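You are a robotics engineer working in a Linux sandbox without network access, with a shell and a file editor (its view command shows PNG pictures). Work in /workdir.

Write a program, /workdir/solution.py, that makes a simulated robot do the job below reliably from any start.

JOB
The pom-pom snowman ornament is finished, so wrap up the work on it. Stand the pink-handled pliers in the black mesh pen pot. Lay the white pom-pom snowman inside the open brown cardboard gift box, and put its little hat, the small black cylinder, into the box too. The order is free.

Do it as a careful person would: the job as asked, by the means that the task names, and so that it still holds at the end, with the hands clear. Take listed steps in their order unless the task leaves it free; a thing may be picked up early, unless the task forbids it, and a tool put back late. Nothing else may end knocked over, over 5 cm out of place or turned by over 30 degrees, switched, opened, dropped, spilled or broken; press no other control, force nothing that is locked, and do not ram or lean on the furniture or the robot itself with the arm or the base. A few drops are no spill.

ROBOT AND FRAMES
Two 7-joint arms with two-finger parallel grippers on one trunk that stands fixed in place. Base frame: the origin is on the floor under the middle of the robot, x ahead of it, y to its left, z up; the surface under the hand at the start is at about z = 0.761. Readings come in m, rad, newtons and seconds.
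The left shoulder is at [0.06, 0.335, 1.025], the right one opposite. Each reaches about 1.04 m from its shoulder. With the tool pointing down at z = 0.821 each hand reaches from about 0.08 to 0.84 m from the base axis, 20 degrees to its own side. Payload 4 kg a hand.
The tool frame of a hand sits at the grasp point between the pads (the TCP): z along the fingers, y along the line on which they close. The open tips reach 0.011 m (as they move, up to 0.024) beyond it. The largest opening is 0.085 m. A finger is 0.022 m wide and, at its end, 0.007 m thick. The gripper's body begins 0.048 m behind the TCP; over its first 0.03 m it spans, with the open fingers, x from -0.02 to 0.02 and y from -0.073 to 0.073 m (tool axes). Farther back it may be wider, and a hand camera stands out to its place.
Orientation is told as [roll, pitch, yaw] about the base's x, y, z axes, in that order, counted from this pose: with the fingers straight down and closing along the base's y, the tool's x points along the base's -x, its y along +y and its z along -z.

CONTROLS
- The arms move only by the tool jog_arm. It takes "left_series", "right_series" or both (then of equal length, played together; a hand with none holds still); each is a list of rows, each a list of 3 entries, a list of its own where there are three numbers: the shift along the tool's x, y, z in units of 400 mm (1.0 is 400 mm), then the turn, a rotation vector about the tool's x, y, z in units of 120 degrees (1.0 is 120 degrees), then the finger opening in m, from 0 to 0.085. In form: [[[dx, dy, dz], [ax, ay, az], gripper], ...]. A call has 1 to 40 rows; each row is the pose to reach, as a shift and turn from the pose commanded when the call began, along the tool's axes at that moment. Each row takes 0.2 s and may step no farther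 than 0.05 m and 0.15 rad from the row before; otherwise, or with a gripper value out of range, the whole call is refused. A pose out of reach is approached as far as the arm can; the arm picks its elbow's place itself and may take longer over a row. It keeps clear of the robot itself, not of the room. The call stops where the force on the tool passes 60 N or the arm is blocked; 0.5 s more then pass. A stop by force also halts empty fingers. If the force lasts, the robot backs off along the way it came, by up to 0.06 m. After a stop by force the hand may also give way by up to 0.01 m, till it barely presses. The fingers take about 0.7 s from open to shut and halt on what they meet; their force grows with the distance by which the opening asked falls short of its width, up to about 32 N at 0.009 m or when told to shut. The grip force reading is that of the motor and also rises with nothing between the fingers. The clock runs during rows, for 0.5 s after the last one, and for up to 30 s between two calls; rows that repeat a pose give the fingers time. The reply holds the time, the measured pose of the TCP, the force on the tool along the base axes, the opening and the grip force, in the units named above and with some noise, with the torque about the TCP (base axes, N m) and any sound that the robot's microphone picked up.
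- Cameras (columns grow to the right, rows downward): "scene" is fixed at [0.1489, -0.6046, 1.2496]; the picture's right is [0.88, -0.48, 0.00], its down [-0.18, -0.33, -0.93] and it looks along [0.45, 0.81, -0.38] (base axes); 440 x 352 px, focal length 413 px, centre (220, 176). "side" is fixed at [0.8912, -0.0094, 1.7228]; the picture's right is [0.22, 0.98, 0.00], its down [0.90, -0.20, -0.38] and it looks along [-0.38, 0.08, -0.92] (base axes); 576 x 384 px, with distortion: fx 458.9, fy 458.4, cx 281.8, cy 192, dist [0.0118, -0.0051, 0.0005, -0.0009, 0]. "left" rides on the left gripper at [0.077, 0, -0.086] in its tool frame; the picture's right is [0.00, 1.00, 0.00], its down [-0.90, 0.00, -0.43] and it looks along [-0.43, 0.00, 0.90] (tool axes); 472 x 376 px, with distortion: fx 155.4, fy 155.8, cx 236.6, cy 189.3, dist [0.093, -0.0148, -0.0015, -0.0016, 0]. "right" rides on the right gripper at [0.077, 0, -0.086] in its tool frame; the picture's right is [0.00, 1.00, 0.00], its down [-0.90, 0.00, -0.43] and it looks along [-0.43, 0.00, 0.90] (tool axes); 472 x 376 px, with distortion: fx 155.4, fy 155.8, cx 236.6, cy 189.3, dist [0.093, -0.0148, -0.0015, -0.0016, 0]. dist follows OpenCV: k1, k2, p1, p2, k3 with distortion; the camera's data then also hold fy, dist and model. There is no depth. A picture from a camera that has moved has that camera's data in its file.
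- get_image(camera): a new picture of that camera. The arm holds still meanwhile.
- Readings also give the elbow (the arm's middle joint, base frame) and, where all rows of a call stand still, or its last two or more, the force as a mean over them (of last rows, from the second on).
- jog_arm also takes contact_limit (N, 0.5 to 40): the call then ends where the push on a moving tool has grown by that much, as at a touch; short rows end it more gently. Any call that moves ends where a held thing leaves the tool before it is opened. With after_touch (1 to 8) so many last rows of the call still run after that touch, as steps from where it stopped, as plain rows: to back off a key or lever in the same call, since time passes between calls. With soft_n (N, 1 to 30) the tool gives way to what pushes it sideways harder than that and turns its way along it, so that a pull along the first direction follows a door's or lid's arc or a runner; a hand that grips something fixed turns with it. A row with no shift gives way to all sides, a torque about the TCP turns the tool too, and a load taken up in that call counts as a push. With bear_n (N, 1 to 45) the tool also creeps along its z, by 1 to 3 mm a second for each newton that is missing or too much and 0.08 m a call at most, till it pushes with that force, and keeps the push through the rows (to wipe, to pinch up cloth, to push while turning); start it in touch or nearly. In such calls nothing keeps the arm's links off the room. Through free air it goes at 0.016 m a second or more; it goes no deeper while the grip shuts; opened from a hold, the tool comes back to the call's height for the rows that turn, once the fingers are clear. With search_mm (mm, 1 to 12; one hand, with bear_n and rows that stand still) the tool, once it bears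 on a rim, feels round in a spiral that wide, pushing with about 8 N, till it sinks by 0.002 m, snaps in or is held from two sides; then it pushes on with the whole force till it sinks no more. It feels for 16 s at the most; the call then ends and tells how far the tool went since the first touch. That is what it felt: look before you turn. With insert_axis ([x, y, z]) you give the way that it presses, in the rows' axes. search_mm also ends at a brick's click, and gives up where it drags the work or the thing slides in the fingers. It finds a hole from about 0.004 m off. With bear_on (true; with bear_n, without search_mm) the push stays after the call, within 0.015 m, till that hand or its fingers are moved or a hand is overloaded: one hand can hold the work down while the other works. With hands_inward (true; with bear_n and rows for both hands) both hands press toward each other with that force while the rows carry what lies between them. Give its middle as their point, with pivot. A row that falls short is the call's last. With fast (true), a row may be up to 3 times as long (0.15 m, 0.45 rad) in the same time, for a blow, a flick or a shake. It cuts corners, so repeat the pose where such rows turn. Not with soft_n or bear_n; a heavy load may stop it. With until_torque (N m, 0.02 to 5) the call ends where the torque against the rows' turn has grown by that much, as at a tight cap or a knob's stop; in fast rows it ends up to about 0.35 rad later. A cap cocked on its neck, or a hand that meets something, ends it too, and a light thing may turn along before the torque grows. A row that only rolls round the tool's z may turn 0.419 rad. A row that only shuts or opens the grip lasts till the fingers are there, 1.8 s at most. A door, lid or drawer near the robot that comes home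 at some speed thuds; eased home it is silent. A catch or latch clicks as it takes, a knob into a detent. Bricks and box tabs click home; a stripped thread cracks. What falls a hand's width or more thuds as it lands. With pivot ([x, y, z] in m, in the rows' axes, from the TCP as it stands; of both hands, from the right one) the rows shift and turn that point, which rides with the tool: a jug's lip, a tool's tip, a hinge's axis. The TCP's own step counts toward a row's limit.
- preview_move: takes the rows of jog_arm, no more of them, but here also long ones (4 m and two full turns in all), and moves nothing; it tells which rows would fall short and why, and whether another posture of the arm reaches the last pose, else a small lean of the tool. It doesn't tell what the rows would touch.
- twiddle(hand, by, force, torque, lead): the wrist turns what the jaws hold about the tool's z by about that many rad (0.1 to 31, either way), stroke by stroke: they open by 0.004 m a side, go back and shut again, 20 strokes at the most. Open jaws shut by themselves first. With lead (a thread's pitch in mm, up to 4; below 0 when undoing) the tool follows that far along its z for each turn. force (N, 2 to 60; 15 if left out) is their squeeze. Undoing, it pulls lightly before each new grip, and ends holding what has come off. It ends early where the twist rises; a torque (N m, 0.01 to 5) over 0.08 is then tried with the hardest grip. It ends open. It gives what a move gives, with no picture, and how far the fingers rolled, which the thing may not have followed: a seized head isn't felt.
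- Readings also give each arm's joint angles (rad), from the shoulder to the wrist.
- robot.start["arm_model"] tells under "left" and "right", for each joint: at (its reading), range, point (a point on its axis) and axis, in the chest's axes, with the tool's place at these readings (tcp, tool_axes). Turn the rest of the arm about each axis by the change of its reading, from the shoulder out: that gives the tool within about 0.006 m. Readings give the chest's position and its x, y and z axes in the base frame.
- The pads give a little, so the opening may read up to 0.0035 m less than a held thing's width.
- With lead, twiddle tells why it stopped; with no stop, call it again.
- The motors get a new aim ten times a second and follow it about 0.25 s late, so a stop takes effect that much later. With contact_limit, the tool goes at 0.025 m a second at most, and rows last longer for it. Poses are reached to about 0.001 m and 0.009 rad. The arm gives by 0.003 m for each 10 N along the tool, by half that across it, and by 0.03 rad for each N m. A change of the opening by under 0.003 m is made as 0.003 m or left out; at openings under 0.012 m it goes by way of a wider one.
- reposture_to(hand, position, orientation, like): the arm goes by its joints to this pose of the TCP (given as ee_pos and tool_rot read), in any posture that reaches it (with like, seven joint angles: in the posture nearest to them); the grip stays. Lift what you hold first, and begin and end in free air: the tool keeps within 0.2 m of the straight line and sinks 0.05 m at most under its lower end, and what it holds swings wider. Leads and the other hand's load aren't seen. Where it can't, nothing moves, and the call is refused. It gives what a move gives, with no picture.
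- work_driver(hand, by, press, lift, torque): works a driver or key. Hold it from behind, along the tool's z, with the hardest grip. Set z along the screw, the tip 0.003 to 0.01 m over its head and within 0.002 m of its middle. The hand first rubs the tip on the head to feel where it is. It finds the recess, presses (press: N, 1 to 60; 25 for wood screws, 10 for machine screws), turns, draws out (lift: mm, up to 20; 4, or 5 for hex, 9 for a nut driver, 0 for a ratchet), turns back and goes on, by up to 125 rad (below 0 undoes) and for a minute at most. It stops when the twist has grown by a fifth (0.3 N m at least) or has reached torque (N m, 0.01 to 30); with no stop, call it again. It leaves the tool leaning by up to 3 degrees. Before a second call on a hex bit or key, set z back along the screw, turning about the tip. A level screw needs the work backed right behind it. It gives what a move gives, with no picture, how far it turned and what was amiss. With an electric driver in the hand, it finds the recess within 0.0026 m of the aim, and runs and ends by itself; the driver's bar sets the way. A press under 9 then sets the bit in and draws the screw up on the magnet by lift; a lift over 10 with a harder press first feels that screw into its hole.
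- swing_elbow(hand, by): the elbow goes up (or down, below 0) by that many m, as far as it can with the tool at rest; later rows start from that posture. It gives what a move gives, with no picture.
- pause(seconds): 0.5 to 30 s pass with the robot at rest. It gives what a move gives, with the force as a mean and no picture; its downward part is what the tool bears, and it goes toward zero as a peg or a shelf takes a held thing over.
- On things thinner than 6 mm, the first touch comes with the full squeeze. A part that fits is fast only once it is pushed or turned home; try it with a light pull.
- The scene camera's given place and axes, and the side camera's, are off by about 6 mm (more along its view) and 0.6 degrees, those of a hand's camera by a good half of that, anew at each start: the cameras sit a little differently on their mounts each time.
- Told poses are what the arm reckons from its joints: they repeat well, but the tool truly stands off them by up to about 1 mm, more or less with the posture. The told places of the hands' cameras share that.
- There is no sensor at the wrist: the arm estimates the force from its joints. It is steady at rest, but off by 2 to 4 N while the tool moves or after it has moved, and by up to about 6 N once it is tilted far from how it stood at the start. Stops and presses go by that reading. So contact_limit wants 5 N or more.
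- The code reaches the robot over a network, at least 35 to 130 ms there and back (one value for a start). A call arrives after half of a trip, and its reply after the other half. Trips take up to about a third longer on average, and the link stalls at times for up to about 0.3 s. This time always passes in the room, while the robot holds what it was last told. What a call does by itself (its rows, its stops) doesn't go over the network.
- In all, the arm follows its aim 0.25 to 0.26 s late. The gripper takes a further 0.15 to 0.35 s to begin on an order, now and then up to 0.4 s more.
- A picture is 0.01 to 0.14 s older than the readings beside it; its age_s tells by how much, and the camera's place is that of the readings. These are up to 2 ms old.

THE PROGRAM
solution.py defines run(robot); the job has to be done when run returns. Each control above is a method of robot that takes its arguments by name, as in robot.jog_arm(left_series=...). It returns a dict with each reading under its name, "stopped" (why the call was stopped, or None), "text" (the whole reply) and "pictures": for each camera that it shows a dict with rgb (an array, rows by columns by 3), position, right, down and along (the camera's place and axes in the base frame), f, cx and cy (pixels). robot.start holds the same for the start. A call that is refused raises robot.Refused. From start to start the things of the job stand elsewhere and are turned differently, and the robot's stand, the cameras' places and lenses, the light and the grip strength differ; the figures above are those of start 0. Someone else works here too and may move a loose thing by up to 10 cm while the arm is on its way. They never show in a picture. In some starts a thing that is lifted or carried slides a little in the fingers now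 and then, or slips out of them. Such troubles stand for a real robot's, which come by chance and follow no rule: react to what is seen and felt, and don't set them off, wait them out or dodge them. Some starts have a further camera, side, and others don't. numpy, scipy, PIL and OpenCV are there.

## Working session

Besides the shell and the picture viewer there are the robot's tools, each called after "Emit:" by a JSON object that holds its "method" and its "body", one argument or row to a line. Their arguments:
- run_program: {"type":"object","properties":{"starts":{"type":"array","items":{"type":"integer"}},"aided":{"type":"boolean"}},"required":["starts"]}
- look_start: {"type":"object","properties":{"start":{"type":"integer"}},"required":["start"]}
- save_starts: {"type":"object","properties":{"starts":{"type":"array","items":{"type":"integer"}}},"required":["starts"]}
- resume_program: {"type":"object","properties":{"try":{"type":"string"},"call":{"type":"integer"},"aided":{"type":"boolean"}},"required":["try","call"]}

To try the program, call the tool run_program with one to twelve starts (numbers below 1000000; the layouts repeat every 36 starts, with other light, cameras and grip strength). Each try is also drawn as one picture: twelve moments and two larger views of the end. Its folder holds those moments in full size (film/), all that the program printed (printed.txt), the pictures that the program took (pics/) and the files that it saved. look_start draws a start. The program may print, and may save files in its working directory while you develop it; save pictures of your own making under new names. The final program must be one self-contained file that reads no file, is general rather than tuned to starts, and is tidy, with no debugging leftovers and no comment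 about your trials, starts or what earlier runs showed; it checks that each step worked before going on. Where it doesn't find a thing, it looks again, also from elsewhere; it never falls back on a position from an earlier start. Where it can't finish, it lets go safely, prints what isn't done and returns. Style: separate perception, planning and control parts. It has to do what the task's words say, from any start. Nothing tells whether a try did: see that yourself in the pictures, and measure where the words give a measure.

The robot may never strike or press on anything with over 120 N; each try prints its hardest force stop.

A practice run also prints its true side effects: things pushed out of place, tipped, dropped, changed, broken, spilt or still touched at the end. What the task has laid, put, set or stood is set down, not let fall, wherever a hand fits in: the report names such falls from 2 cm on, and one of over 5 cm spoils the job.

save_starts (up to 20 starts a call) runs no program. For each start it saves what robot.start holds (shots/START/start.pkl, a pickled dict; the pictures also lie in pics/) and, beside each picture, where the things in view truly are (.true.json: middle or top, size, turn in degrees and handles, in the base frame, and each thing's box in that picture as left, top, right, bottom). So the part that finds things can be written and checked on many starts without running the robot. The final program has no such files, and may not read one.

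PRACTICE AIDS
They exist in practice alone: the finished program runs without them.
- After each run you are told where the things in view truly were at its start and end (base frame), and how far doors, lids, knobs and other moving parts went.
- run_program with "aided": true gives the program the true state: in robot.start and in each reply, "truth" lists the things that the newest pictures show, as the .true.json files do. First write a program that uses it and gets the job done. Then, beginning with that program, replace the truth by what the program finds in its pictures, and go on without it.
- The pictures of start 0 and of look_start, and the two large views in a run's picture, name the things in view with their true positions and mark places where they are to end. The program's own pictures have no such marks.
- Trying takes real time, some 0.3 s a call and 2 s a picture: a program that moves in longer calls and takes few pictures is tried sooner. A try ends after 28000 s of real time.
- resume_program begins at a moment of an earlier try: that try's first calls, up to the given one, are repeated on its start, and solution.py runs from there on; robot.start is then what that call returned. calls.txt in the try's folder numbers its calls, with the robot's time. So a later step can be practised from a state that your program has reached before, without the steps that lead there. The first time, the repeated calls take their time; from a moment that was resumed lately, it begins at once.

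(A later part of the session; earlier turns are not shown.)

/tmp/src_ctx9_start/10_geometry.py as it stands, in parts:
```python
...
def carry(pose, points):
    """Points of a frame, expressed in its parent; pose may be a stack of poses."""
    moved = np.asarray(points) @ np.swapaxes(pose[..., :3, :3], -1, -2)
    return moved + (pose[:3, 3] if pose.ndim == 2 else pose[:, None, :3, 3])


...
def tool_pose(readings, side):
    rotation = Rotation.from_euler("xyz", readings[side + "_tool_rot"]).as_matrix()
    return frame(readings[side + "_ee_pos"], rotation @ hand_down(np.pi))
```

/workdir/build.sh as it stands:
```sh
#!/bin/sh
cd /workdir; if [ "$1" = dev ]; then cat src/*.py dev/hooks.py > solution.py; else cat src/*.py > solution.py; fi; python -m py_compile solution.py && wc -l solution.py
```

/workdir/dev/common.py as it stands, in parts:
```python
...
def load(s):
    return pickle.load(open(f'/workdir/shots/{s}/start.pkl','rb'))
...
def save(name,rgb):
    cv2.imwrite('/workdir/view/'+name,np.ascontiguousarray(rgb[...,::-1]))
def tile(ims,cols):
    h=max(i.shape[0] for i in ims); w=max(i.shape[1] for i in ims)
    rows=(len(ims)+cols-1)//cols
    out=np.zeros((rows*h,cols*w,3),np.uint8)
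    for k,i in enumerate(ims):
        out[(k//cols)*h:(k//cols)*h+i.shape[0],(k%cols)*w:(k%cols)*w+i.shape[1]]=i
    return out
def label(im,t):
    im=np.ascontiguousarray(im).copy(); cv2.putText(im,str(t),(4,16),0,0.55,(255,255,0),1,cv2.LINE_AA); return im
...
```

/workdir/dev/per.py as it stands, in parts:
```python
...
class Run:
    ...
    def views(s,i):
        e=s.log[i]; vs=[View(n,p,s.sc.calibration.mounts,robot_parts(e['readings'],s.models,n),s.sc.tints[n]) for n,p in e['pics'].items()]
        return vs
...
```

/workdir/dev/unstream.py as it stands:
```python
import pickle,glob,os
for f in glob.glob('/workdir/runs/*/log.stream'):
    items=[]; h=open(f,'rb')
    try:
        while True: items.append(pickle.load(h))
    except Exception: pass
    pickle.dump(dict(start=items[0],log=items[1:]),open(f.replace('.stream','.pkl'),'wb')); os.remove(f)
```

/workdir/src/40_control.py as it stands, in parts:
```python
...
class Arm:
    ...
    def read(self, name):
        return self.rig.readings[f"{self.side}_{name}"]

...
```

```bash
cd /workdir && cut -c1-190 runs/038_start262/calls.log | sed -n 1,30p; python dev/brief.py 038 >/dev/null; python - <<'E'
import pickle
L=pickle.load(open('/workdir/runs/038_start262/log.pkl','rb'))['log']
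for i,e in enumerate(L[:6]): print(i,e['tag'],e['truth'].get('toy hat crown'))
E
```

```text
   look 0 ['scene', 'right', 'left', 'side'] 
   look 1 ['right'] load hat seen True merit 0.16 slid 0 d[0, 0, 0] [0, 0, 0]
   look 2 ['right', 'scene', 'side'] load hat seen True merit 0.17 slid 0 d[0, 0, 0] [0, 0, 0]
83 recover/lay_down r 1  [521, -5, 914] [0, 16, 180] q [0.9, 0.6, 0.2, 1.6, 0.1, 0.8, -0.7] F [0, 2, 0] w 0.0216 12.5  
84 recover/lay_down r 4  [520, -4, 843] [0, 16, -180] q [0.9, 0.7, 0.2, 1.6, 0.1, 0.6, -0.7] F [0, 0, 0] w 0.0216 12.5  
87 recover/lay_down r 3 G [521, -5, 793] [0, 16, 180] q [0.9, 0.8, 0.2, 1.7, 0.1, 0.5, -0.8] F [1, 0, 2] w 0.0216 12.6  
88 recover/lay_down r 1  [521, -5, 793] [0, 16, 180] q [0.9, 0.8, 0.2, 1.7, 0.1, 0.5, -0.8] F [1, 0, 2] w 0.0319 0.1  
89 recover/lay_down/let_go r 1  [521, -5, 793] [0, 16, 180] q [0.9, 0.8, 0.2, 1.7, 0.1, 0.5, -0.8] F [1, 0, 2] w 0.0481 0.0  
91 recover/lay_down/rise r 6  [521, -4, 905] [0, 16, 180] q [0.9, 0.6, 0.2, 1.6, 0.1, 0.8, -0.7] F [-1, 1, 0] w 0.0481 0.1  
   look 3 ['right', 'scene', 'side'] 
      search hat 3 views ([499, -5, 772], 'tilt', 0, 'agree 0.85', '') true [504, -4, 772]
      plan hat ('left', 48, 'tilt', 48) 0.5s
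98 pick/use r 19  [381, -478, 1341] [0, 35, 156] q [0.2, -0.3, 0.4, 1.3, 0.2, 1.5, -0.2] F [1, -1, -1] w 0.0481 0.1  
104 pick l 18  [506, 17, 949] [0, 48, 75] q [0.1, 0.7, -0.1, 1.6, -0.9, 1.2, 2.1] F [-1, 2, -1] w 0.0483 0.0  
   look 4 ['left'] 
      plan hat ('left', 48, 'tilt', 41) 0.6s
106 pick l 2  [508, 8, 908] [8, 40, 75] q [0.2, 0.8, -0.0, 1.4, -0.7, 1.2, 2.0] F [-1, 1, -1] w 0.0483 0.1  
   look 5 ['left'] 
107 pick l 3  [509, 8, 850] [8, 40, 75] q [0.2, 0.9, -0.1, 1.4, -0.7, 1.1, 2.0] F [-1, 3, -1] w 0.0483 0.0  
   look 6 ['left'] 
109 pick l 1  [510, 8, 844] [8, 40, 75] q [0.2, 0.9, -0.0, 1.4, -0.7, 1.2, 2.1] F [-1, 1, -2] w 0.0483 0.1  
112 pick l 3 G [509, 7, 789] [8, 40, 75] q [0.2, 1.0, -0.1, 1.4, -0.8, 1.1, 2.1] F [-1, -1, 0] w 0.0483 0.1  
   look 7 ['left'] 
114 pick l 1  [509, 7, 789] [8, 40, 75] q [0.2, 1.0, -0.1, 1.4, -0.8, 1.1, 2.1] F [-2, 0, 2] w 0.0248 24.5  
116 pick/rise l 6  [509, 7, 908] [8, 40, 75] q [0.2, 0.8, -0.0, 1.4, -0.7, 1.2, 2.0] F [-2, 1, -2] w 0.0248 24.6  
   look 8 ['left'] load hat seen True merit 0.83 slid 0 d[0, 0, 0] [0, 0, 0]
121 place l 21  [758, -74, 934] [3, 31, -166] q [0.9, 1.1, 0.8, 0.6, -0.4, 1.2, -0.8] F [0, 2, 0] w 0.0248 25.1  
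   look 9 ['left', 'scene', 'side'] load hat seen True merit 0.90 slid 0 d[0, 0, 0] [0, 0, 0]
124 place l 1  [760, -74, 912] [2, 31, -166] q [0.9, 1.2, 0.9, 0.6, -0.5, 1.1, -0.7] F [2, 3, -1] w 0.0248 24.8  
   look 10 ['left'] load hat seen True merit 0.90 slid 0 d[0, 0, 0] [0, 0, 0]
0  {'name': 'toy hat crown', 'centre': [0.517, -0.004, 0.935], 'size': [0.025, 0.025, 0.022], 'yaw': -152.0, 'tilt': 6, 'foot_top_z': [0.922, 0.947]}
1 place {'name': 'toy hat crown', 'centre': [0.506, -0.004, 0.935], 'size': [0.025, 0.025, 0.022], 'yaw': -155.0, 'tilt': 31, 'foot_top_z': [0.917, 0.953]}
2 recover {'name': 'toy hat crown', 'centre': [0.506, -0.004, 0.935], 'size': [0.025, 0.025, 0.022], 'yaw': -155.0, 'tilt': 31, 'foot_top_z': [0.917, 0.953]}
3 recover {'name': 'toy hat crown', 'centre': [0.504, -0.004, 0.772], 'size': [0.025, 0.025, 0.022], 'yaw': -159.0, 'tilt': 0, 'foot_top_z': [0.761, 0.783]}
4 pick {'name': 'toy hat crown', 'centre': [0.504, -0.004, 0.772], 'size': [0.025, 0.025, 0.022], 'yaw': -159.0, 'tilt': 0, 'foot_top_z': [0.761, 0.783]}
5 pick {'name': 'toy hat crown', 'centre': [0.504, -0.004, 0.772], 'size': [0.025, 0.025, 0.022], 'yaw': -159.0, 'tilt': 0, 'foot_top_z': [0.761, 0.783]}
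```

```bash
cd /workdir && ./build.sh dev
```

```text
2008 solution.py
```

Emit:
{"method": "run_program", "body": {
  "starts": [272,273,274,275,276,277,278,279,280,281,282,283],
  "aided": true
}}

```text
start 272: the program ran to its end; ended at 1112 s after 534 calls; force stops 0; side effects: snowman on the floor; picture: runs/039_start272/film.png
truly, at the start (base frame, m): cutting pliers middle [0.555, 0.102, 0.766], turned -35.0 degrees; pen pot middle [0.89, -0.02, 0.81], turned -122.0 degrees; pom-pom snowman middle [0.536, -0.151, 0.784]; gift box top [0.658, -0.106, 0.765], turned -45.0 degrees; toy hat crown middle [0.591, -0.032, 0.774], turned -7.0 degrees; gift box middle [0.658, -0.106, 0.796], turned -45.0 degrees; glue gun middle [0.494, -0.222, 0.81], turned 3.0 degrees; glue gun trigger middle [0.479, -0.223, 0.791], turned to -0.0 degrees (shut 0.0, open 16.0); pliers handle middle [0.544, 0.083, 0.766], turned to -0.0 degrees (shut 0.0, open 38.0); drip tile middle [0.572, -0.23, 0.763], turned -87.0 degrees; checked ribbon middle [0.674, 0.17, 0.766], its own corners [[0.687, 0.194, 0.763], [0.615, 0.156, 0.761], [0.616, 0.155, 0.77], [0.687, 0.194, 0.772]], 36% lying open; ribbon spool middle [0.682, 0.167, 0.767], turned -69.0 degrees; pipe cleaner middle [0.691, 0.017, 0.763]; pipe cleaner middle [0.731, 0.125, 0.763]
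truly, at the end (base frame, m): cutting pliers middle [0.91, -0.026, 0.842], turned -169.0 degrees; pen pot middle [0.89, -0.02, 0.81], turned -122.0 degrees; pom-pom snowman middle [0.546, -0.731, 0.023]; gift box top [0.658, -0.106, 0.765], turned -45.0 degrees; toy hat crown middle [0.671, -0.081, 0.776], turned 107.0 degrees; gift box middle [0.658, -0.106, 0.796], turned -45.0 degrees
truly, parts that move: glue gun trigger turns from 0 (shut) to 16 (open) degrees: -0 at the start, -0 to -0 on the way, -0 at the end; pliers handle turns from 0 (shut) to 38 (open) degrees: -0 at the start, -0 to -0 on the way, 0 at the end; grey second winding arch turns from 0 (shut) to 120 (open) degrees: 0 at the start, 0 to 0 on the way, 0 at the end; grey first winding arch turns from 0 (shut) to 120 (open) degrees: -0 at the start, -0 to -0 on the way, -0 at the end; brown second winding arch turns from 0 (shut) to 120 (open) degrees: -0 at the start, -0 to -0 on the way, -0 at the end; wire stand turns from 0 (shut) to 100 (open) degrees: -0 at the start, -0 to -0 on the way, -0 at the end; heat switch slides from 0 (shut) to 5 (open) mm: -0 at the start, -0 to -0 on the way, -0 at the end; brown first winding arch turns from 0 (shut) to 120 (open) degrees: 0 at the start, 0 to 0 on the way, 0 at the end
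Setback with the snowman: the snowman did not end up in the box.
Setback with the snowman: the fingers did not close on the snowman.
Setback with the snowman: the snowman was not found.
Setback with the snowman: the snowman was not found.
Setback with the snowman: the snowman was not found.
Setback with the snowman: the snowman was not found.
Setback with the snowman: the snowman was not found.
Setback with the snowman: the snowman was not found.
Done: the hat into the box.
Not done: the snowman into the box.
Done: the pliers into the pot.
t 1112 looks 141 cpu 546 mem 458

start 273: the program ran to its end; ended at 172 s after 125 calls; force stops 0; side effects: none; picture: runs/039_start273/film.png
truly, at the start (base frame, m): cutting pliers middle [0.448, 0.572, 0.766], turned -12.0 degrees; pen pot middle [0.708, 0.763, 0.81], turned -12.0 degrees; pom-pom snowman middle [0.535, 0.372, 0.784]; gift box top [0.734, 0.336, 0.765], turned -59.0 degrees; toy hat crown middle [0.45, 0.352, 0.772], turned -150.0 degrees; gift box middle [0.734, 0.336, 0.796], turned -59.0 degrees; pliers handle middle [0.444, 0.551, 0.766], turned to -0.0 degrees (shut 0.0, open 38.0); pipe cleaner middle [0.526, 0.6, 0.763]; glue gun middle [0.556, 0.292, 0.81], turned 48.0 degrees; glue gun trigger middle [0.547, 0.281, 0.791], turned to -0.0 degrees (shut 0.0, open 16.0); checked ribbon middle [0.407, 0.697, 0.766], its own corners [[0.398, 0.723, 0.763], [0.375, 0.645, 0.761], [0.376, 0.645, 0.77], [0.398, 0.723, 0.772]], 36% lying open; ribbon spool middle [0.414, 0.7, 0.767], turned -24.0 degrees; pipe cleaner middle [0.479, 0.705, 0.763]; drip tile middle [0.617, 0.342, 0.763], turned -42.0 degrees; yarn end middle [0.713, 0.548, 0.776]; grey second winding arch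 middle [0.463, 0.787, 0.769], turned to 0.0 degrees (shut 0.0, open 120.0)
truly, at the end (base frame, m): cutting pliers middle [0.723, 0.765, 0.844], turned -60.0 degrees; pen pot middle [0.708, 0.763, 0.81], turned -12.0 degrees; pom-pom snowman middle [0.735, 0.334, 0.789]; gift box top [0.734, 0.336, 0.765], turned -59.0 degrees; toy hat crown middle [0.763, 0.333, 0.776], turned -143.0 degrees; gift box middle [0.734, 0.336, 0.796], turned -59.0 degrees
truly, parts that move: pliers handle turns from 0 (shut) to 38 (open) degrees: -0 at the start, -0 to -0 on the way, 0 at the end; glue gun trigger turns from 0 (shut) to 16 (open) degrees: -0 at the start, -0 to -0 on the way, -0 at the end; grey second winding arch turns from 0 (shut) to 120 (open) degrees: 0 at the start, 0 to 0 on the way, 0 at the end; heat switch slides from 0 (shut) to 5 (open) mm: -0 at the start, -0 to -0 on the way, -0 at the end; wire stand turns from 0 (shut) to 100 (open) degrees: -0 at the start, -0 to -0 on the way, -0 at the end; grey first winding arch turns from 0 (shut) to 120 (open) degrees: -0 at the start, -0 to -0 on the way, -0 at the end; brown second winding arch turns from 0 (shut) to 120 (open) degrees: -0 at the start, -0 to -0 on the way, -0 at the end; brown first winding arch turns from 0 (shut) to 120 (open) degrees: 0 at the start, 0 to 0 on the way, 0 at the end
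Setback with the pliers: the left hand did not get through (stopped in row 5 (left hand): the held thing left the tool; the commanded pose is now the measured one).
Done: the hat into the box.
Done: the snowman into the box.
Done: the pliers into the pot.
t 172 looks 41 cpu 45 mem 236

start 274: the program ran to its end; ended at 191 s after 126 calls; force stops 0; side effects: none; picture: runs/039_start274/film.png
truly, at the start (base frame, m): cutting pliers middle [0.817, 0.104, 0.768], turned -8.0 degrees; pen pot middle [0.94, 0.024, 0.81], turned 92.0 degrees; pom-pom snowman middle [0.571, -0.115, 0.784]; gift box top [0.702, -0.292, 0.765], turned -167.0 degrees; toy hat crown middle [0.417, -0.081, 0.772], turned -112.0 degrees; gift box middle [0.702, -0.292, 0.796], turned -167.0 degrees; glue gun middle [0.529, -0.187, 0.81], turned 3.0 degrees; drip tile middle [0.607, -0.195, 0.763], turned -87.0 degrees
truly, at the end (base frame, m): cutting pliers middle [0.92, 0.019, 0.841], turned -6.0 degrees; pen pot middle [0.94, 0.024, 0.81], turned 92.0 degrees; pom-pom snowman middle [0.7, -0.295, 0.789]; gift box top [0.702, -0.292, 0.765], turned -167.0 degrees; toy hat crown middle [0.71, -0.267, 0.776], turned 166.0 degrees; gift box middle [0.702, -0.292, 0.796], turned -167.0 degrees
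truly, parts that move: heat switch slides from 0 (shut) to 5 (open) mm: -0 at the start, -0 to -0 on the way, -0 at the end; glue gun trigger turns from 0 (shut) to 16 (open) degrees: -0 at the start, -0 to -0 on the way, -0 at the end; wire stand turns from 0 (shut) to 100 (open) degrees: -0 at the start, -0 to -0 on the way, -0 at the end; pliers handle turns from 0 (shut) to 38 (open) degrees: 0.2 at the start, -0 to 0.4 on the way, 0 at the end; grey second winding arch turns from 0 (shut) to 120 (open) degrees: 0 at the start, 0 to 0 on the way, 0 at the end; grey first winding arch turns from 0 (shut) to 120 (open) degrees: -0 at the start, -0 to -0 on the way, -0 at the end; brown second winding arch turns from 0 (shut) to 120 (open) degrees: -0 at the start, -0 to -0 on the way, -0 at the end; brown first winding arch turns from 0 (shut) to 120 (open) degrees: 0 at the start, 0 to 0 on the way, 0 at the end
Setback with the pliers: the left hand did not get through (stopped in row 5 (left hand): the held thing left the tool; the commanded pose is now the measured one).
Done: the hat into the box.
Done: the snowman into the box.
Done: the pliers into the pot.
t 191 looks 41 cpu 49 mem 233

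start 275: the program ran to its end; ended at 181 s after 116 calls; force stops 0; side effects: none; picture: runs/039_start275/film.png
truly, at the start (base frame, m): cutting pliers middle [0.279, 0.403, 0.766], turned 94.0 degrees; pen pot middle [0.609, 0.599, 0.81], turned 82.0 degrees; pom-pom snowman middle [0.485, 0.222, 0.784]; gift box top [0.517, 0.333, 0.765], turned 175.0 degrees; toy hat crown middle [0.405, 0.307, 0.772], turned 45.0 degrees; gift box middle [0.518, 0.333, 0.796], turned 175.0 degrees; glue gun middle [0.506, 0.142, 0.81], turned 48.0 degrees; glue gun trigger middle [0.497, 0.131, 0.791], turned to -0.0 degrees (shut 0.0, open 16.0); wire stand middle [0.53, 0.168, 0.767], turned to -0.0 degrees (shut 0.0, open 100.0); pliers handle middle [0.3, 0.406, 0.766], turned to -0.0 degrees (shut 0.0, open 38.0); checked ribbon middle [0.357, 0.547, 0.766], its own corners [[0.348, 0.573, 0.763], [0.325, 0.495, 0.761], [0.326, 0.495, 0.77], [0.348, 0.573, 0.772]], 36% lying open; ribbon spool middle [0.364, 0.55, 0.767], turned -24.0 degrees; drip tile middle [0.567, 0.192, 0.763], turned -42.0 degrees; pipe cleaner middle [0.429, 0.555, 0.763]; pipe cleaner middle [0.476, 0.45, 0.763]; grey second winding arch middle [0.413, 0.637, 0.769], turned to 0.0 degrees (shut 0.0, open 120.0)
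truly, at the end (base frame, m): cutting pliers middle [0.628, 0.6, 0.841], turned -147.0 degrees; pen pot middle [0.609, 0.599, 0.81], turned 82.0 degrees; pom-pom snowman middle [0.528, 0.334, 0.792]; toy hat crown middle [0.508, 0.307, 0.776], turned 130.0 degrees; gift box middle [0.518, 0.333, 0.796], turned 176.0 degrees
truly, parts that move: glue gun trigger turns from 0 (shut) to 16 (open) degrees: -0 at the start, -0 to -0 on the way, -0 at the end; wire stand turns from 0 (shut) to 100 (open) degrees: -0 at the start, -0 to -0 on the way, -0 at the end; pliers handle turns from 0 (shut) to 38 (open) degrees: -0 at the start, -0 to -0 on the way, -0 at the end; grey second winding arch turns from 0 (shut) to 120 (open) degrees: 0 at the start, 0 to 0 on the way, 0 at the end; grey first winding arch turns from 0 (shut) to 120 (open) degrees: -0 at the start, -0 to -0 on the way, -0 at the end; brown second winding arch turns from 0 (shut) to 120 (open) degrees: -0 at the start, -0 to -0 on the way, -0 at the end; brown first winding arch turns from 0 (shut) to 120 (open) degrees: 0 at the start, 0 to 0 on the way, 0 at the end; heat switch slides from 0 (shut) to 5 (open) mm: -0 at the start, -0 to -0 on the way, -0 at the end
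Done: the hat into the box.
Done: the snowman into the box.
Done: the pliers into the pot.
t 181 looks 38 cpu 49 mem 222

start 276: the program ran to its end; ended at 224 s after 135 calls; force stops 0; side effects: none; picture: runs/039_start276/film.png
truly, at the start (base frame, m): cutting pliers middle [0.464, -0.049, 0.766], turned -52.0 degrees; pen pot middle [0.749, 0.217, 0.81], turned 129.0 degrees; pom-pom snowman middle [0.585, -0.178, 0.784]; gift box top [0.64, -0.06, 0.765], turned 0.0 degrees; toy hat crown middle [0.363, 0.105, 0.772], turned -22.0 degrees; gift box middle [0.64, -0.06, 0.796], turned 0.0 degrees; ribbon spool middle [0.464, 0.15, 0.767], turned -24.0 degrees; checked ribbon middle [0.457, 0.147, 0.766], its own corners [[0.448, 0.173, 0.763], [0.425, 0.095, 0.761], [0.426, 0.095, 0.77], [0.448, 0.173, 0.772]], 36% lying open; grey second winding arch middle [0.513, 0.237, 0.769], turned to 0.0 degrees (shut 0.0, open 120.0); pom-pom maker middle [0.519, 0.25, 0.771], turned -15.0 degrees; grey first winding arch middle [0.524, 0.262, 0.769], turned to -0.0 degrees (shut 0.0, open 120.0); pipe cleaner middle [0.529, 0.155, 0.763]; brown second winding arch middle [0.526, 0.293, 0.769], turned to -0.0 degrees (shut 0.0, open 120.0); pom-pom maker middle [0.542, 0.297, 0.771], turned -70.0 degrees; brown first winding arch middle [0.558, 0.3, 0.769], turned to 0.0 degrees (shut 0.0, open 120.0); pliers handle middle [0.447, -0.063, 0.766], turned to -0.0 degrees (shut 0.0, open 38.0)
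truly, at the end (base frame, m): cutting pliers middle [0.768, 0.223, 0.842], turned -138.0 degrees; pen pot middle [0.749, 0.217, 0.81], turned 129.0 degrees; pom-pom snowman middle [0.637, -0.056, 0.79]; gift box top [0.64, -0.061, 0.765], turned 0.0 degrees; toy hat crown middle [0.652, -0.088, 0.776], turned 63.0 degrees; gift box middle [0.64, -0.061, 0.796], turned 0.0 degrees
truly, parts that move: grey second winding arch turns from 0 (shut) to 120 (open) degrees: 0 at the start, 0 to 0 on the way, 0 at the end; grey first winding arch turns from 0 (shut) to 120 (open) degrees: -0 at the start, -0 to -0 on the way, -0 at the end; brown second winding arch turns from 0 (shut) to 120 (open) degrees: -0 at the start, -0 to -0 on the way, -0 at the end; brown first winding arch turns from 0 (shut) to 120 (open) degrees: 0 at the start, 0 to 0 on the way, 0 at the end; pliers handle turns from 0 (shut) to 38 (open) degrees: -0 at the start, -0 to -0 on the way, 0 at the end; wire stand turns from 0 (shut) to 100 (open) degrees: -0 at the start, -0 to -0 on the way, -0 at the end; glue gun trigger turns from 0 (shut) to 16 (open) degrees: -0 at the start, -0 to -0 on the way, -0 at the end; heat switch slides from 0 (shut) to 5 (open) mm: -0 at the start, -0 to -0 on the way, -0 at the end
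Setback with the pliers: the right hand did not get through (stopped in row 5 (right hand): the held thing left the tool; the commanded pose is now the measured one).
Done: the hat into the box.
Done: the snowman into the box.
Done: the pliers into the pot.
t 224 looks 43 cpu 55 mem 235

start 277: the program ran to its end; ended at 171 s after 116 calls; force stops 0; side effects: none; picture: runs/039_start277/film.png
truly, at the start (base frame, m): cutting pliers middle [0.558, -0.048, 0.766], turned 50.0 degrees; pen pot middle [0.994, 0.01, 0.81], turned -95.0 degrees; pom-pom snowman middle [0.642, -0.186, 0.784]; gift box top [0.691, -0.072, 0.768], turned 143.0 degrees; toy hat crown middle [0.624, 0.072, 0.772], turned 106.0 degrees; gift box middle [0.69, -0.071, 0.799], turned 143.0 degrees; glue gun middle [0.6, -0.258, 0.81], turned 3.0 degrees; glue gun trigger middle [0.585, -0.258, 0.791], turned to -0.0 degrees (shut 0.0, open 16.0); pliers handle middle [0.576, -0.061, 0.766], turned to -0.0 degrees (shut 0.0, open 38.0); wire stand middle [0.635, -0.256, 0.767], turned to -0.0 degrees (shut 0.0, open 100.0); drip tile middle [0.678, -0.265, 0.763], turned -87.0 degrees
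truly, at the end (base frame, m): cutting pliers middle [1.009, -0.005, 0.842], turned 163.0 degrees; pen pot middle [0.994, 0.01, 0.81], turned -95.0 degrees; pom-pom snowman middle [0.691, -0.084, 0.795]; gift box top [0.693, -0.072, 0.768], turned 145.0 degrees; toy hat crown middle [0.717, -0.059, 0.78], turned 63.0 degrees; gift box middle [0.692, -0.071, 0.799], turned 145.0 degrees
truly, parts that move: glue gun trigger turns from 0 (shut) to 16 (open) degrees: -0 at the start, -0 to -0 on the way, -0 at the end; pliers handle turns from 0 (shut) to 38 (open) degrees: -0 at the start, -0 to -0 on the way, 0 at the end; wire stand turns from 0 (shut) to 100 (open) degrees: -0 at the start, -0 to -0 on the way, -0 at the end; grey second winding arch turns from 0 (shut) to 120 (open) degrees: 0 at the start, 0 to 0 on the way, 0 at the end; grey first winding arch turns from 0 (shut) to 120 (open) degrees: -0 at the start, -0 to -0 on the way, -0 at the end; heat switch slides from 0 (shut) to 5 (open) mm: -0 at the start, -0 to -0 on the way, -0 at the end; brown first winding arch turns from 0 (shut) to 120 (open) degrees: 0 at the start, 0 to 0 on the way, 0 at the end; brown second winding arch turns from 0 (shut) to 120 (open) degrees: -0 at the start, -0 to -0 on the way, -0 at the end
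Done: the hat into the box.
Done: the snowman into the box.
Done: the pliers into the pot.
t 171 looks 38 cpu 49 mem 226

start 278: the program ran to its end; ended at 218 s after 145 calls; force stops 0; side effects: none; picture: runs/039_start278/film.png
truly, at the start (base frame, m): cutting pliers middle [0.53, -0.031, 0.766], turned -62.0 degrees; pen pot middle [0.856, 0.147, 0.81], turned -169.0 degrees; pom-pom snowman middle [0.685, -0.178, 0.784]; gift box top [0.74, -0.06, 0.765], turned 0.0 degrees; toy hat crown middle [0.643, -0.078, 0.775], turned -152.0 degrees; gift box middle [0.74, -0.06, 0.796], turned 0.0 degrees; pliers handle middle [0.512, -0.043, 0.766], turned to -0.0 degrees (shut 0.0, open 38.0); checked ribbon middle [0.557, 0.147, 0.766], its own corners [[0.548, 0.173, 0.763], [0.525, 0.095, 0.761], [0.526, 0.095, 0.77], [0.548, 0.173, 0.772]], 36% lying open
truly, at the end (base frame, m): cutting pliers middle [0.846, 0.141, 0.834], turned -27.0 degrees; pen pot middle [0.856, 0.147, 0.81], turned -169.0 degrees; pom-pom snowman middle [0.744, -0.059, 0.79]; toy hat crown middle [0.764, -0.039, 0.777], turned -88.0 degrees; gift box middle [0.74, -0.06, 0.796], turned 0.0 degrees
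truly, parts that move: pliers handle turns from 0 (shut) to 38 (open) degrees: -0 at the start, -0 to -0 on the way, -0 at the end; grey second winding arch turns from 0 (shut) to 120 (open) degrees: 0 at the start, 0 to 0 on the way, 0 at the end; grey first winding arch turns from 0 (shut) to 120 (open) degrees: -0 at the start, -0 to -0 on the way, -0 at the end; brown second winding arch turns from 0 (shut) to 120 (open) degrees: -0 at the start, -0 to -0 on the way, -0 at the end; brown first winding arch turns from 0 (shut) to 120 (open) degrees: 0 at the start, 0 to 0 on the way, 0 at the end; wire stand turns from 0 (shut) to 100 (open) degrees: -0 at the start, -0 to -0 on the way, -0 at the end; glue gun trigger turns from 0 (shut) to 16 (open) degrees: -0 at the start, -0 to -0 on the way, -0 at the end; heat switch slides from 0 (shut) to 5 (open) mm: -0 at the start, -0 to -0 on the way, -0 at the end
Setback with the hat: the right hand did not get through (stopped in row 7 (right hand): the held thing left the tool; the commanded pose is now the measured one).
Setback with the hat: the cameras show the hat out of place.
Done: the hat into the box.
Done: the snowman into the box.
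Done: the pliers into the pot.
t 218 looks 48 cpu 57 mem 251

start 279: the program ran to its end; ended at 155 s after 112 calls; force stops 0; side effects: none; picture: runs/039_start279/film.png
truly, at the start (base frame, m): cutting pliers middle [0.454, 0.566, 0.766], turned 179.0 degrees; pen pot middle [0.748, 0.723, 0.81], turned 6.0 degrees; pom-pom snowman middle [0.585, 0.372, 0.784]; gift box top [0.64, 0.49, 0.765], turned 0.0 degrees; toy hat crown middle [0.472, 0.212, 0.772], turned -32.0 degrees; gift box middle [0.64, 0.49, 0.796], turned 0.0 degrees; pliers handle middle [0.453, 0.588, 0.766], turned to -0.0 degrees (shut 0.0, open 38.0); ribbon spool middle [0.464, 0.7, 0.767], turned -24.0 degrees; checked ribbon middle [0.457, 0.697, 0.766], its own corners [[0.448, 0.723, 0.763], [0.425, 0.645, 0.761], [0.426, 0.645, 0.77], [0.448, 0.723, 0.772]], 36% lying open; pipe cleaner middle [0.576, 0.6, 0.763]; pipe cleaner middle [0.529, 0.705, 0.763]; grey second winding arch middle [0.513, 0.787, 0.769], turned to 0.0 degrees (shut 0.0, open 120.0); pom-pom maker middle [0.519, 0.8, 0.771], turned -15.0 degrees; grey first winding arch middle [0.524, 0.812, 0.769], turned to -0.0 degrees (shut 0.0, open 120.0); brown second winding arch middle [0.526, 0.843, 0.769], turned to -0.0 degrees (shut 0.0, open 120.0); pom-pom maker middle [0.542, 0.847, 0.771], turned -70.0 degrees
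truly, at the end (base frame, m): cutting pliers middle [0.768, 0.722, 0.842], turned -149.0 degrees; pen pot middle [0.748, 0.723, 0.81], turned 6.0 degrees; pom-pom snowman middle [0.653, 0.495, 0.794]; gift box top [0.64, 0.492, 0.765], turned 0.0 degrees; toy hat crown middle [0.628, 0.468, 0.776], turned -175.0 degrees; gift box middle [0.64, 0.492, 0.796], turned 0.0 degrees
truly, parts that move: pliers handle turns from 0 (shut) to 38 (open) degrees: -0 at the start, -0 to -0 on the way, -0 at the end; grey second winding arch turns from 0 (shut) to 120 (open) degrees: 0 at the start, 0 to 0 on the way, 0 at the end; grey first winding arch turns from 0 (shut) to 120 (open) degrees: -0 at the start, -0 to -0 on the way, -0 at the end; brown second winding arch turns from 0 (shut) to 120 (open) degrees: -0 at the start, -0 to -0 on the way, -0 at the end; wire stand turns from 0 (shut) to 100 (open) degrees: -0 at the start, -0 to -0 on the way, -0 at the end; heat switch slides from 0 (shut) to 5 (open) mm: -0 at the start, -0 to -0 on the way, -0 at the end; brown first winding arch turns from 0 (shut) to 120 (open) degrees: 0 at the start, 0 to 0 on the way, 0 at the end
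Done: the hat into the box.
Done: the snowman into the box.
Done: the pliers into the pot.
t 155 looks 37 cpu 42 mem 229

start 280: the program ran to its end; ended at 180 s after 116 calls; force stops 0; side effects: none; picture: runs/039_start280/film.png
truly, at the start (base frame, m): cutting pliers middle [0.572, 0.138, 0.766], turned 78.0 degrees; pen pot middle [0.887, 0.058, 0.81], turned -54.0 degrees; pom-pom snowman middle [0.571, -0.115, 0.784]; gift box top [0.715, -0.087, 0.765], turned 143.0 degrees; toy hat crown middle [0.359, -0.018, 0.772], turned -137.0 degrees; gift box middle [0.715, -0.087, 0.796], turned 143.0 degrees; glue gun middle [0.529, -0.187, 0.81], turned 3.0 degrees; glue gun trigger middle [0.514, -0.188, 0.791], turned to -0.0 degrees (shut 0.0, open 16.0); pliers handle middle [0.593, 0.135, 0.766], turned to -0.0 degrees (shut 0.0, open 38.0); wire stand middle [0.565, -0.185, 0.767], turned to -0.0 degrees (shut 0.0, open 100.0); drip tile middle [0.607, -0.195, 0.763], turned -87.0 degrees
truly, at the end (base frame, m): cutting pliers middle [0.894, 0.052, 0.844], turned -111.0 degrees; pen pot middle [0.887, 0.058, 0.81], turned -54.0 degrees; pom-pom snowman middle [0.72, -0.093, 0.789]; gift box top [0.715, -0.087, 0.765], turned 143.0 degrees; toy hat crown middle [0.718, -0.059, 0.776], turned -83.0 degrees; gift box middle [0.715, -0.087, 0.796], turned 143.0 degrees
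truly, parts that move: glue gun trigger turns from 0 (shut) to 16 (open) degrees: -0 at the start, -0 to -0 on the way, -0 at the end; pliers handle turns from 0 (shut) to 38 (open) degrees: -0 at the start, -0 to -0 on the way, 0 at the end; wire stand turns from 0 (shut) to 100 (open) degrees: -0 at the start, -0 to -0 on the way, -0 at the end; grey second winding arch turns from 0 (shut) to 120 (open) degrees: 0 at the start, 0 to 0 on the way, 0 at the end; grey first winding arch turns from 0 (shut) to 120 (open) degrees: -0 at the start, -0 to -0 on the way, -0 at the end; brown second winding arch turns from 0 (shut) to 120 (open) degrees: -0 at the start, -0 to -0 on the way, -0 at the end; heat switch slides from 0 (shut) to 5 (open) mm: -0 at the start, -0 to -0 on the way, -0 at the end; brown first winding arch turns from 0 (shut) to 120 (open) degrees: 0 at the start, 0 to 0 on the way, 0 at the end
Done: the hat into the box.
Done: the snowman into the box.
Done: the pliers into the pot.
t 180 looks 38 cpu 46 mem 225

start 281: the program ran to its end; ended at 203 s after 133 calls; force stops 0; side effects: none; picture: runs/039_start281/film.png
truly, at the start (base frame, m): cutting pliers middle [0.3, 0.348, 0.766], turned 91.0 degrees; pen pot middle [0.682, 0.562, 0.81], turned -100.0 degrees; pom-pom snowman middle [0.485, 0.222, 0.784]; gift box top [0.54, 0.34, 0.765], turned 0.0 degrees; toy hat crown middle [0.428, 0.307, 0.772], turned 54.0 degrees; gift box middle [0.54, 0.34, 0.796], turned 0.0 degrees; glue gun middle [0.506, 0.142, 0.81], turned 48.0 degrees; glue gun trigger middle [0.497, 0.131, 0.791], turned to -0.0 degrees (shut 0.0, open 16.0); pipe cleaner middle [0.429, 0.555, 0.763]; pipe cleaner middle [0.476, 0.45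, 0.763]; ribbon spool middle [0.364, 0.55, 0.767], turned -24.0 degrees; drip tile middle [0.567, 0.192, 0.763], turned -42.0 degrees; checked ribbon middle [0.357, 0.547, 0.766], its own corners [[0.348, 0.573, 0.763], [0.325, 0.495, 0.761], [0.326, 0.495, 0.77], [0.348, 0.573, 0.772]], 36% lying open; grey second winding arch middle [0.413, 0.637, 0.769], turned to 0.0 degrees (shut 0.0, open 120.0); pom-pom maker middle [0.419, 0.65, 0.771], turned -15.0 degrees; grey first winding arch middle [0.424, 0.662, 0.769], turned to -0.0 degrees (shut 0.0, open 120.0)
truly, at the end (base frame, m): cutting pliers middle [0.702, 0.559, 0.842], turned -161.0 degrees; pen pot middle [0.682, 0.562, 0.81], turned -100.0 degrees; pom-pom snowman middle [0.543, 0.342, 0.789]; gift box top [0.54, 0.34, 0.765], turned 0.0 degrees; toy hat crown middle [0.527, 0.318, 0.776], turned -82.0 degrees; gift box middle [0.54, 0.34, 0.796], turned 0.0 degrees
truly, parts that move: glue gun trigger turns from 0 (shut) to 16 (open) degrees: -0 at the start, -0 to -0 on the way, -0 at the end; grey second winding arch turns from 0 (shut) to 120 (open) degrees: 0 at the start, 0 to 0 on the way, 0 at the end; grey first winding arch turns from 0 (shut) to 120 (open) degrees: -0 at the start, -0 to -0 on the way, -0 at the end; brown second winding arch turns from 0 (shut) to 120 (open) degrees: -0 at the start, -0 to -0 on the way, -0 at the end; brown first winding arch turns from 0 (shut) to 120 (open) degrees: 0 at the start, 0 to 0 on the way, 0 at the end; wire stand turns from 0 (shut) to 100 (open) degrees: -0 at the start, -0 to -0 on the way, -0 at the end; pliers handle turns from 0 (shut) to 38 (open) degrees: -0 at the start, -0 to -0 on the way, -0 at the end; heat switch slides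 from 0 (shut) to 5 (open) mm: -0 at the start, -0 to -0 on the way, -0 at the end
Setback with the pliers: the left hand did not get through (stopped in row 6 (left hand): the held thing left the tool; the commanded pose is now the measured one).
Done: the hat into the box.
Done: the snowman into the box.
Done: the pliers into the pot.
t 203 looks 43 cpu 53 mem 232

start 282: the program ran to its end; ended at 192 s after 130 calls; force stops 0; side effects: none; picture: runs/039_start282/film.png
truly, at the start (base frame, m): cutting pliers middle [0.72, 0.172, 0.766], turned -108.0 degrees; pen pot middle [0.833, 0.177, 0.81], turned -12.0 degrees; pom-pom snowman middle [0.635, -0.128, 0.784]; gift box top [0.69, -0.01, 0.765], turned 0.0 degrees; toy hat crown middle [0.483, -0.094, 0.772], turned -4.0 degrees; gift box middle [0.69, -0.01, 0.796], turned 0.0 degrees; glue gun middle [0.656, -0.208, 0.81], turned 48.0 degrees; glue gun trigger middle [0.646, -0.219, 0.791], turned to -0.0 degrees (shut 0.0, open 16.0); hot glue stick middle [0.439, 0.692, 0.767], turned -89.0 degrees; hot glue stick middle [0.452, 0.695, 0.767], turned -91.0 degrees; clothes peg leg middle [0.481, 0.492, 0.766], turned to -0.0 degrees (shut 0.0, open 13.0); hot glue stick middle [0.464, 0.699, 0.767], turned -90.0 degrees; clothes peg middle [0.488, 0.494, 0.766], turned -104.0 degrees
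truly, at the end (base frame, m): cutting pliers middle [0.85, 0.165, 0.843], turned 166.0 degrees; pen pot middle [0.833, 0.177, 0.81], turned -12.0 degrees; pom-pom snowman middle [0.697, -0.022, 0.791]; toy hat crown middle [0.706, 0.015, 0.776], turned -105.0 degrees; gift box middle [0.69, -0.01, 0.796], turned 0.0 degrees
truly, parts that move: glue gun trigger turns from 0 (shut) to 16 (open) degrees: -0 at the start, -0 to -0 on the way, -0 at the end; clothes peg leg turns from 0 (shut) to 13 (open) degrees: -0 at the start, -0 to -0 on the way, -0 at the end; clothes peg leg turns from 0 (shut) to 13 (open) degrees: -0 at the start, -0 to -0 on the way, -0 at the end; brown second winding arch turns from 0 (shut) to 120 (open) degrees: -0 at the start, -0 to -0 on the way, -0 at the end; clothes peg leg turns from 0 (shut) to 13 (open) degrees: -0 at the start, -0 to -0 on the way, -0 at the end; brown first winding arch turns from 0 (shut) to 120 (open) degrees: 0 at the start, 0 to 0 on the way, 0 at the end; grey first winding arch turns from 0 (shut) to 120 (open) degrees: -0 at the start, -0 to -0 on the way, -0 at the end; grey second winding arch turns from 0 (shut) to 120 (open) degrees: 0 at the start, 0 to 0 on the way, 0 at the end
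Setback with the hat: the cameras show the hat out of place.
Done: the hat into the box.
Done: the snowman into the box.
Done: the pliers into the pot.
t 192 looks 43 cpu 51 mem 235

start 283: the program ran to its end; ended at 266 s after 171 calls; force stops 0; side effects: none; picture: runs/039_start283/film.png
truly, at the start (base frame, m): cutting pliers middle [0.477, -0.008, 0.766], turned 39.0 degrees; pen pot middle [0.921, -0.06, 0.81], turned -136.0 degrees; pom-pom snowman middle [0.571, -0.186, 0.784]; gift box top [0.676, -0.14, 0.765], turned -24.0 degrees; toy hat crown middle [0.586, -0.029, 0.772], turned -142.0 degrees; gift box middle [0.676, -0.14, 0.796], turned -24.0 degrees; glue gun middle [0.529, -0.258, 0.81], turned 3.0 degrees; pliers handle middle [0.492, -0.024, 0.766], turned to -0.0 degrees (shut 0.0, open 38.0)
truly, at the end (base frame, m): cutting pliers middle [0.935, -0.075, 0.843], turned 160.0 degrees; pen pot middle [0.921, -0.06, 0.81], turned -136.0 degrees; pom-pom snowman middle [0.705, -0.128, 0.789]; gift box top [0.692, -0.13, 0.765], turned -12.0 degrees; toy hat crown middle [0.694, -0.158, 0.776], turned -68.0 degrees; gift box middle [0.692, -0.13, 0.796], turned -12.0 degrees
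truly, parts that move: pliers handle turns from 0 (shut) to 38 (open) degrees: -0 at the start, -0 to -0 on the way, 0 at the end; grey second winding arch turns from 0 (shut) to 120 (open) degrees: 0 at the start, 0 to 0 on the way, 0 at the end; grey first winding arch turns from 0 (shut) to 120 (open) degrees: -0 at the start, -0 to -0 on the way, -0 at the end; brown second winding arch turns from 0 (shut) to 120 (open) degrees: -0 at the start, -0 to -0 on the way, -0 at the end; glue gun trigger turns from 0 (shut) to 16 (open) degrees: -0 at the start, -0 to -0 on the way, -0 at the end; heat switch slides from 0 (shut) to 5 (open) mm: -0 at the start, -0 to -0 on the way, -0 at the end; wire stand turns from 0 (shut) to 100 (open) degrees: -0 at the start, -0 to -0 on the way, -0 at the end; brown first winding arch turns from 0 (shut) to 120 (open) degrees: 0 at the start, 0 to 0 on the way, 0 at the end
Setback with the hat: the cameras show the hat out of place.
Setback with the snowman: the cameras show the box out of place.
Setback with the snowman: no way was found to put the snowman into the box.
Done: the hat into the box.
Done: the snowman into the box.
Done: the pliers into the pot.
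t 266 looks 56 cpu 78 mem 251
```

```bash
cd /workdir && python dev/brief.py 039 >/dev/null; grep -n "" runs/039_start272/calls.log | sed -n 48,135p | sed 's/ q \[[^]]*\]//' | cut -c1-170
```

```text
48:      search hat 3 views ([666, -84, 776], 'tilt', 0, 'agree 0.92', 'stowed') true [664, -86, 776]
49:      plan snowman ('right', 66, 'tilt', 0) 6.2s
50:90 pick r 16  [523, -143, 944] [0, 0, 126] F [1, 0, 0] w 0.066 0.0  
51:   look 16 ['right'] 
52:      plan snowman ('right', 66, 'tilt', 0) 6.3s
53:98 pick r 2  [522, -144, 898] [1, 0, 126] F [1, 0, 0] w 0.066 0.1  
54:   look 17 ['right'] 
55:99 pick r 2  [523, -143, 864] [0, 0, 126] F [2, -1, 0] w 0.066 0.1  
56:   look 18 ['right'] 
57:100 pick r 1  [522, -144, 857] [0, 0, 126] F [1, 0, 0] w 0.066 0.0  
58:103 pick r 3 G [523, -143, 804] [0, 0, 126] F [1, -1, 0] w 0.066 0.0  
59:   look 19 ['right'] 
60:105 pick r 1  [523, -143, 804] [0, 0, 126] F [1, -1, 2] w 0.0232 4.3  
61:107 pick/rise r 6  [522, -143, 923] [0, 0, 126] F [0, 1, 0] w 0.0227 3.5  
62:   look 20 ['right'] load snowman seen True merit 0.55 slid 0 d[0, 0, 0] [0, 0, 0]
63:110 place r 6  [649, -98, 943] [0, 0, 86] F [1, -1, 1] w 0.0227 2.6  
64:   look 21 ['right', 'scene', 'side'] load snowman seen True merit 0.50 slid 0 d[0, 0, 0] [0, 0, 0]
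65:112 place r 1  [649, -98, 924] [0, 0, 87] F [2, 0, 0] w 0.0227 2.6  
66:   look 22 ['right'] load snowman seen True merit 0.52 slid 0 d[0, 0, 0] [0, 0, 0]
67:114 place r 5  [648, -97, 885] [0, 0, 86] F [2, 0, 0] w 0.0227 3.1  
68:   look 23 ['right'] load snowman seen True merit 0.51 slid 0 d[0, 0, 0] [0, 0, 0]
69:115 place r 1  [648, -97, 883] [0, 0, 86] F [2, 0, -1] w 0.0227 2.6  
70:117 place r 2 G [648, -97, 848] [0, 0, 86] F [0, 0, 1] w 0.0227 3.0  
71:   look 24 ['right'] load snowman seen True merit 0.49 slid 0 d[0, 0, 0] [0, 0, 0]
72:119 place r 2 G [649, -98, 818] [0, 0, 86] F [0, -1, 3] w 0.0227 3.3  
73:   look 25 ['right'] load snowman seen True merit 0.42 slid 0 d[0, 0, 0] [0, 0, 0]
74:121 place/let_go r 1  [648, -98, 817] [0, 0, 86] F [1, -1, 1] w 0.0575 0.1  
75:124 place r 11  [648, -98, 856] [0, 0, 86] F [1, 0, -1] w 0.0575 0.1  
76:125 place/rise r 3  [648, -98, 901] [0, 0, 86] F [2, 0, 0] w 0.0575 0.1  
77:   look 26 ['right', 'scene', 'side'] 
78:      search snowman 3 views NOT FOUND true [639, -105, 849]
79:132 locate r 17  [574, -129, 999] [0, 0, -158] F [1, -1, 0] w 0.0575 0.1  
80:   look 27 ['right', 'scene', 'side'] 
81:      search snowman 6 views ([642, -113, 855], 'tilt', 0, 'agree 0.53', '') true [593, -134, 945]
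82:   look 28 ['right', 'scene', 'side'] 
83:      plan snowman ('left', 66, 'tilt', 16) 5.5s
84:145 pick/use r 14  [382, -481, 1339] [0, 35, 156] F [0, -3, -2] w 0.0575 0.0  
85:149 pick l 18  [630, -92, 947] [0, -16, -74] F [0, -1, 1] w 0.0665 0.0  
86:   look 29 ['left'] 
87:      plan snowman ('left', 66, 'tilt', 13) 3.6s
88:158 pick l 21  [630, -90, 907] [10, 8, 143] F [-1, -1, 1] w 0.0665 0.1  
89:   look 30 ['left'] 
90:159 pick l 2  [631, -90, 928] [10, 8, 143] F [2, -1, 2] w 0.0665 0.0  
91:   look 31 ['left'] 
92:160 pick l 1  [631, -90, 923] [10, 8, 143] F [1, -1, 3] w 0.0665 0.1  
93:163 pick l 3 G [631, -89, 868] [10, 8, 143] F [-1, 0, 2] w 0.0665 0.1  
94:   look 32 ['left'] 
95:164 pick l 1  [631, -89, 868] [10, 8, 143] F [0, 0, 2] w 0.022 0.1  
96:166 pick l 1  [631, -89, 868] [10, 8, 143] F [0, 0, 2] w 0.0668 0.0  
97:167 recover/rise l 2  [631, -89, 907] [10, 8, 143] F [-1, 0, 2] w 0.0668 0.1  
98:   look 33 ['left', 'scene', 'side'] 
99:      search snowman 3 views NOT FOUND true [404, -501, 1291]
100:171 locate l 3  [580, -62, 1000] [0, 0, 142] F [0, -1, 0] w 0.0665 0.0  
101:   look 34 ['left', 'scene', 'side'] 
102:      search snowman 6 views NOT FOUND true [404, -501, 1292]
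103:178 locate l 14  [739, 16, 1000] [-20, 0, 52] F [0, -1, 2] w 0.0665 0.1  
104:   look 35 ['left', 'scene', 'side'] 
105:      search snowman 9 views NOT FOUND true [404, -500, 1292]
106:188 locate l 25  [562, -222, 999] [19, 5, -139] F [1, -1, 1] w 0.0665 0.0  
107:189 locate l 2  [545, -239, 1000] [20, 0, -128] F [2, 0, 2] w 0.0665 0.1  
108:   look 36 ['left', 'scene', 'side'] 
109:      search snowman 12 views NOT FOUND true [404, -500, 1292]
110:197 locate l 14  [435, 48, 1000] [1, 0, 143] F [1, -2, 1] w 0.0668 0.0  
111:   look 37 ['left', 'scene', 'side'] 
112:      search snowman 15 views NOT FOUND true [404, -500, 1292]
113:204 locate l 10  [722, -172, 1000] [0, 30, 142] F [1, 0, 1] w 0.0668 0.0  
114:   look 38 ['left', 'scene', 'side'] 
115:      search snowman 18 views NOT FOUND true [404, -501, 1292]
116:213 locate l 14  [541, 136, 1047] [-11, 11, 52] F [3, -1, 2] w 0.0665 0.1  
117:   look 39 ['left', 'scene', 'side'] 
118:      search snowman 21 views NOT FOUND true [404, -500, 1292]
119:223 locate l 14  [585, -67, 1020] [0, 35, 142] F [-1, 0, 2] w 0.0668 0.0  
120:   look 40 ['left', 'scene', 'side'] 
121:      search snowman 24 views NOT FOUND true [404, -500, 1293]
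122:231 locate l 12  [578, 274, 1051] [-11, 11, 67] F [0, 0, 0] w 0.0668 0.1  
123:   look 41 ['left', 'scene', 'side'] 
124:      search snowman 27 views NOT FOUND true [404, -499, 1293]
125:240 locate l 14  [674, 91, 1018] [0, 35, 158] F [0, 0, 2] w 0.0665 0.0  
126:   look 42 ['left', 'scene', 'side'] 
127:      search snowman 30 views NOT FOUND true [404, -499, 1293]
128:248 locate/use l 14  [381, 346, 1339] [0, 35, -179] F [2, 0, 0] w 0.0665 0.0  
129:254 locate r 19  [579, -355, 1052] [11, 11, -76] F [2, -1, 0] w 0.0575 0.1  
130:   look 43 ['right', 'scene', 'side'] 
131:      search snowman 33 views NOT FOUND true [548, -732, 24]
132:262 locate r 14  [702, -188, 1020] [0, 35, -167] F [0, -3, -1] w 0.0575 0.0  
133:   look 44 ['right', 'scene', 'side'] 
134:      search snowman 36 views NOT FOUND true [548, -732, 24]
135:272 locate/use r 15  [381, -479, 1339] [0, 35, 156] F [1, -2, -2] w 0.0575 0.0  
```

```bash
cd /workdir && cat > /tmp/v.py <<'E'
exec(open('/workdir/dev/per.py').read())
R=Run('039_start272'); ims=[]
for i in (19,20,25,26,27,28):
    e=R.log[i]; T=tool_pose(e['readings'],'right'); t=e['truth']['pom-pom snowman']
    print(i,carry(np.linalg.inv(T),t['centre'])*1e3,{k:v for k,v in t.items() if k!='name'}, e['readings']['right_grip_width'],e['readings']['right_grasp_force'])
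    v=[v for v in R.views(i) if v.name=='right'][0]
    ims.append(label(cv2.resize(v.rgb[90:376,90:390],None,fx=1.6,fy=1.6,interpolation=cv2.INTER_CUBIC),str(i)))
print(R.log[20]['load']['in_hand'][:3]*1e3)
save('a.png',tile(ims,3))
E
python /tmp/v.py
```

```text
19 [13.9 -6.1 19.8] {'centre': [0.536, -0.151, 0.784], 'corners': [[0.566, -0.184, 0.783], [0.581, -0.147, 0.769], [0.501, -0.125, 0.786], [0.5, -0.165, 0.778]], 'top_z': 0.813} 0.066 0.0
20 [13.9 -7.4 23.3] {'centre': [0.536, -0.15, 0.9], 'corners': [[0.57, -0.182, 0.899], [0.576, -0.141, 0.893], [0.51, -0.117, 0.908], [0.503, -0.152, 0.892]], 'top_z': 0.931} 0.0227 3.5
25 [12.4 -7.2 23.9] {'centre': [0.655, -0.111, 0.794], 'corners': [[0.692, -0.13, 0.786], [0.646, -0.067, 0.802], [0.629, -0.091, 0.786], [0.661, -0.158, 0.785]], 'top_z': 0.826} 0.0227 3.3
26 [ 7.4  8.8 52.2] {'centre': [0.639, -0.105, 0.849], 'corners': [[0.671, -0.133, 0.828], [0.648, -0.069, 0.859], [0.607, -0.084, 0.854], [0.641, -0.144, 0.823]], 'top_z': 0.886} 0.0575 0.1
27 [15.5 12.1 54. ] {'centre': [0.593, -0.134, 0.945], 'corners': [[0.633, -0.124, 0.925], [0.607, -0.096, 0.931], [0.555, -0.136, 0.949], [0.581, -0.172, 0.952]], 'top_z': 0.983} 0.0575 0.1
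28 [ 9.6 10.8 54. ] {'centre': [0.587, -0.135, 0.945], 'corners': [[0.622, -0.122, 0.92], [0.595, -0.097, 0.928], [0.55, -0.141, 0.953], [0.58, -0.174, 0.954]], 'top_z': 0.983} 0.0575 0.1
[[  866.   -500.     -0.      0. ]
 [ -500.   -866.      0.      0. ]
 [   -0.     -0.  -1000.     16.2]]
```

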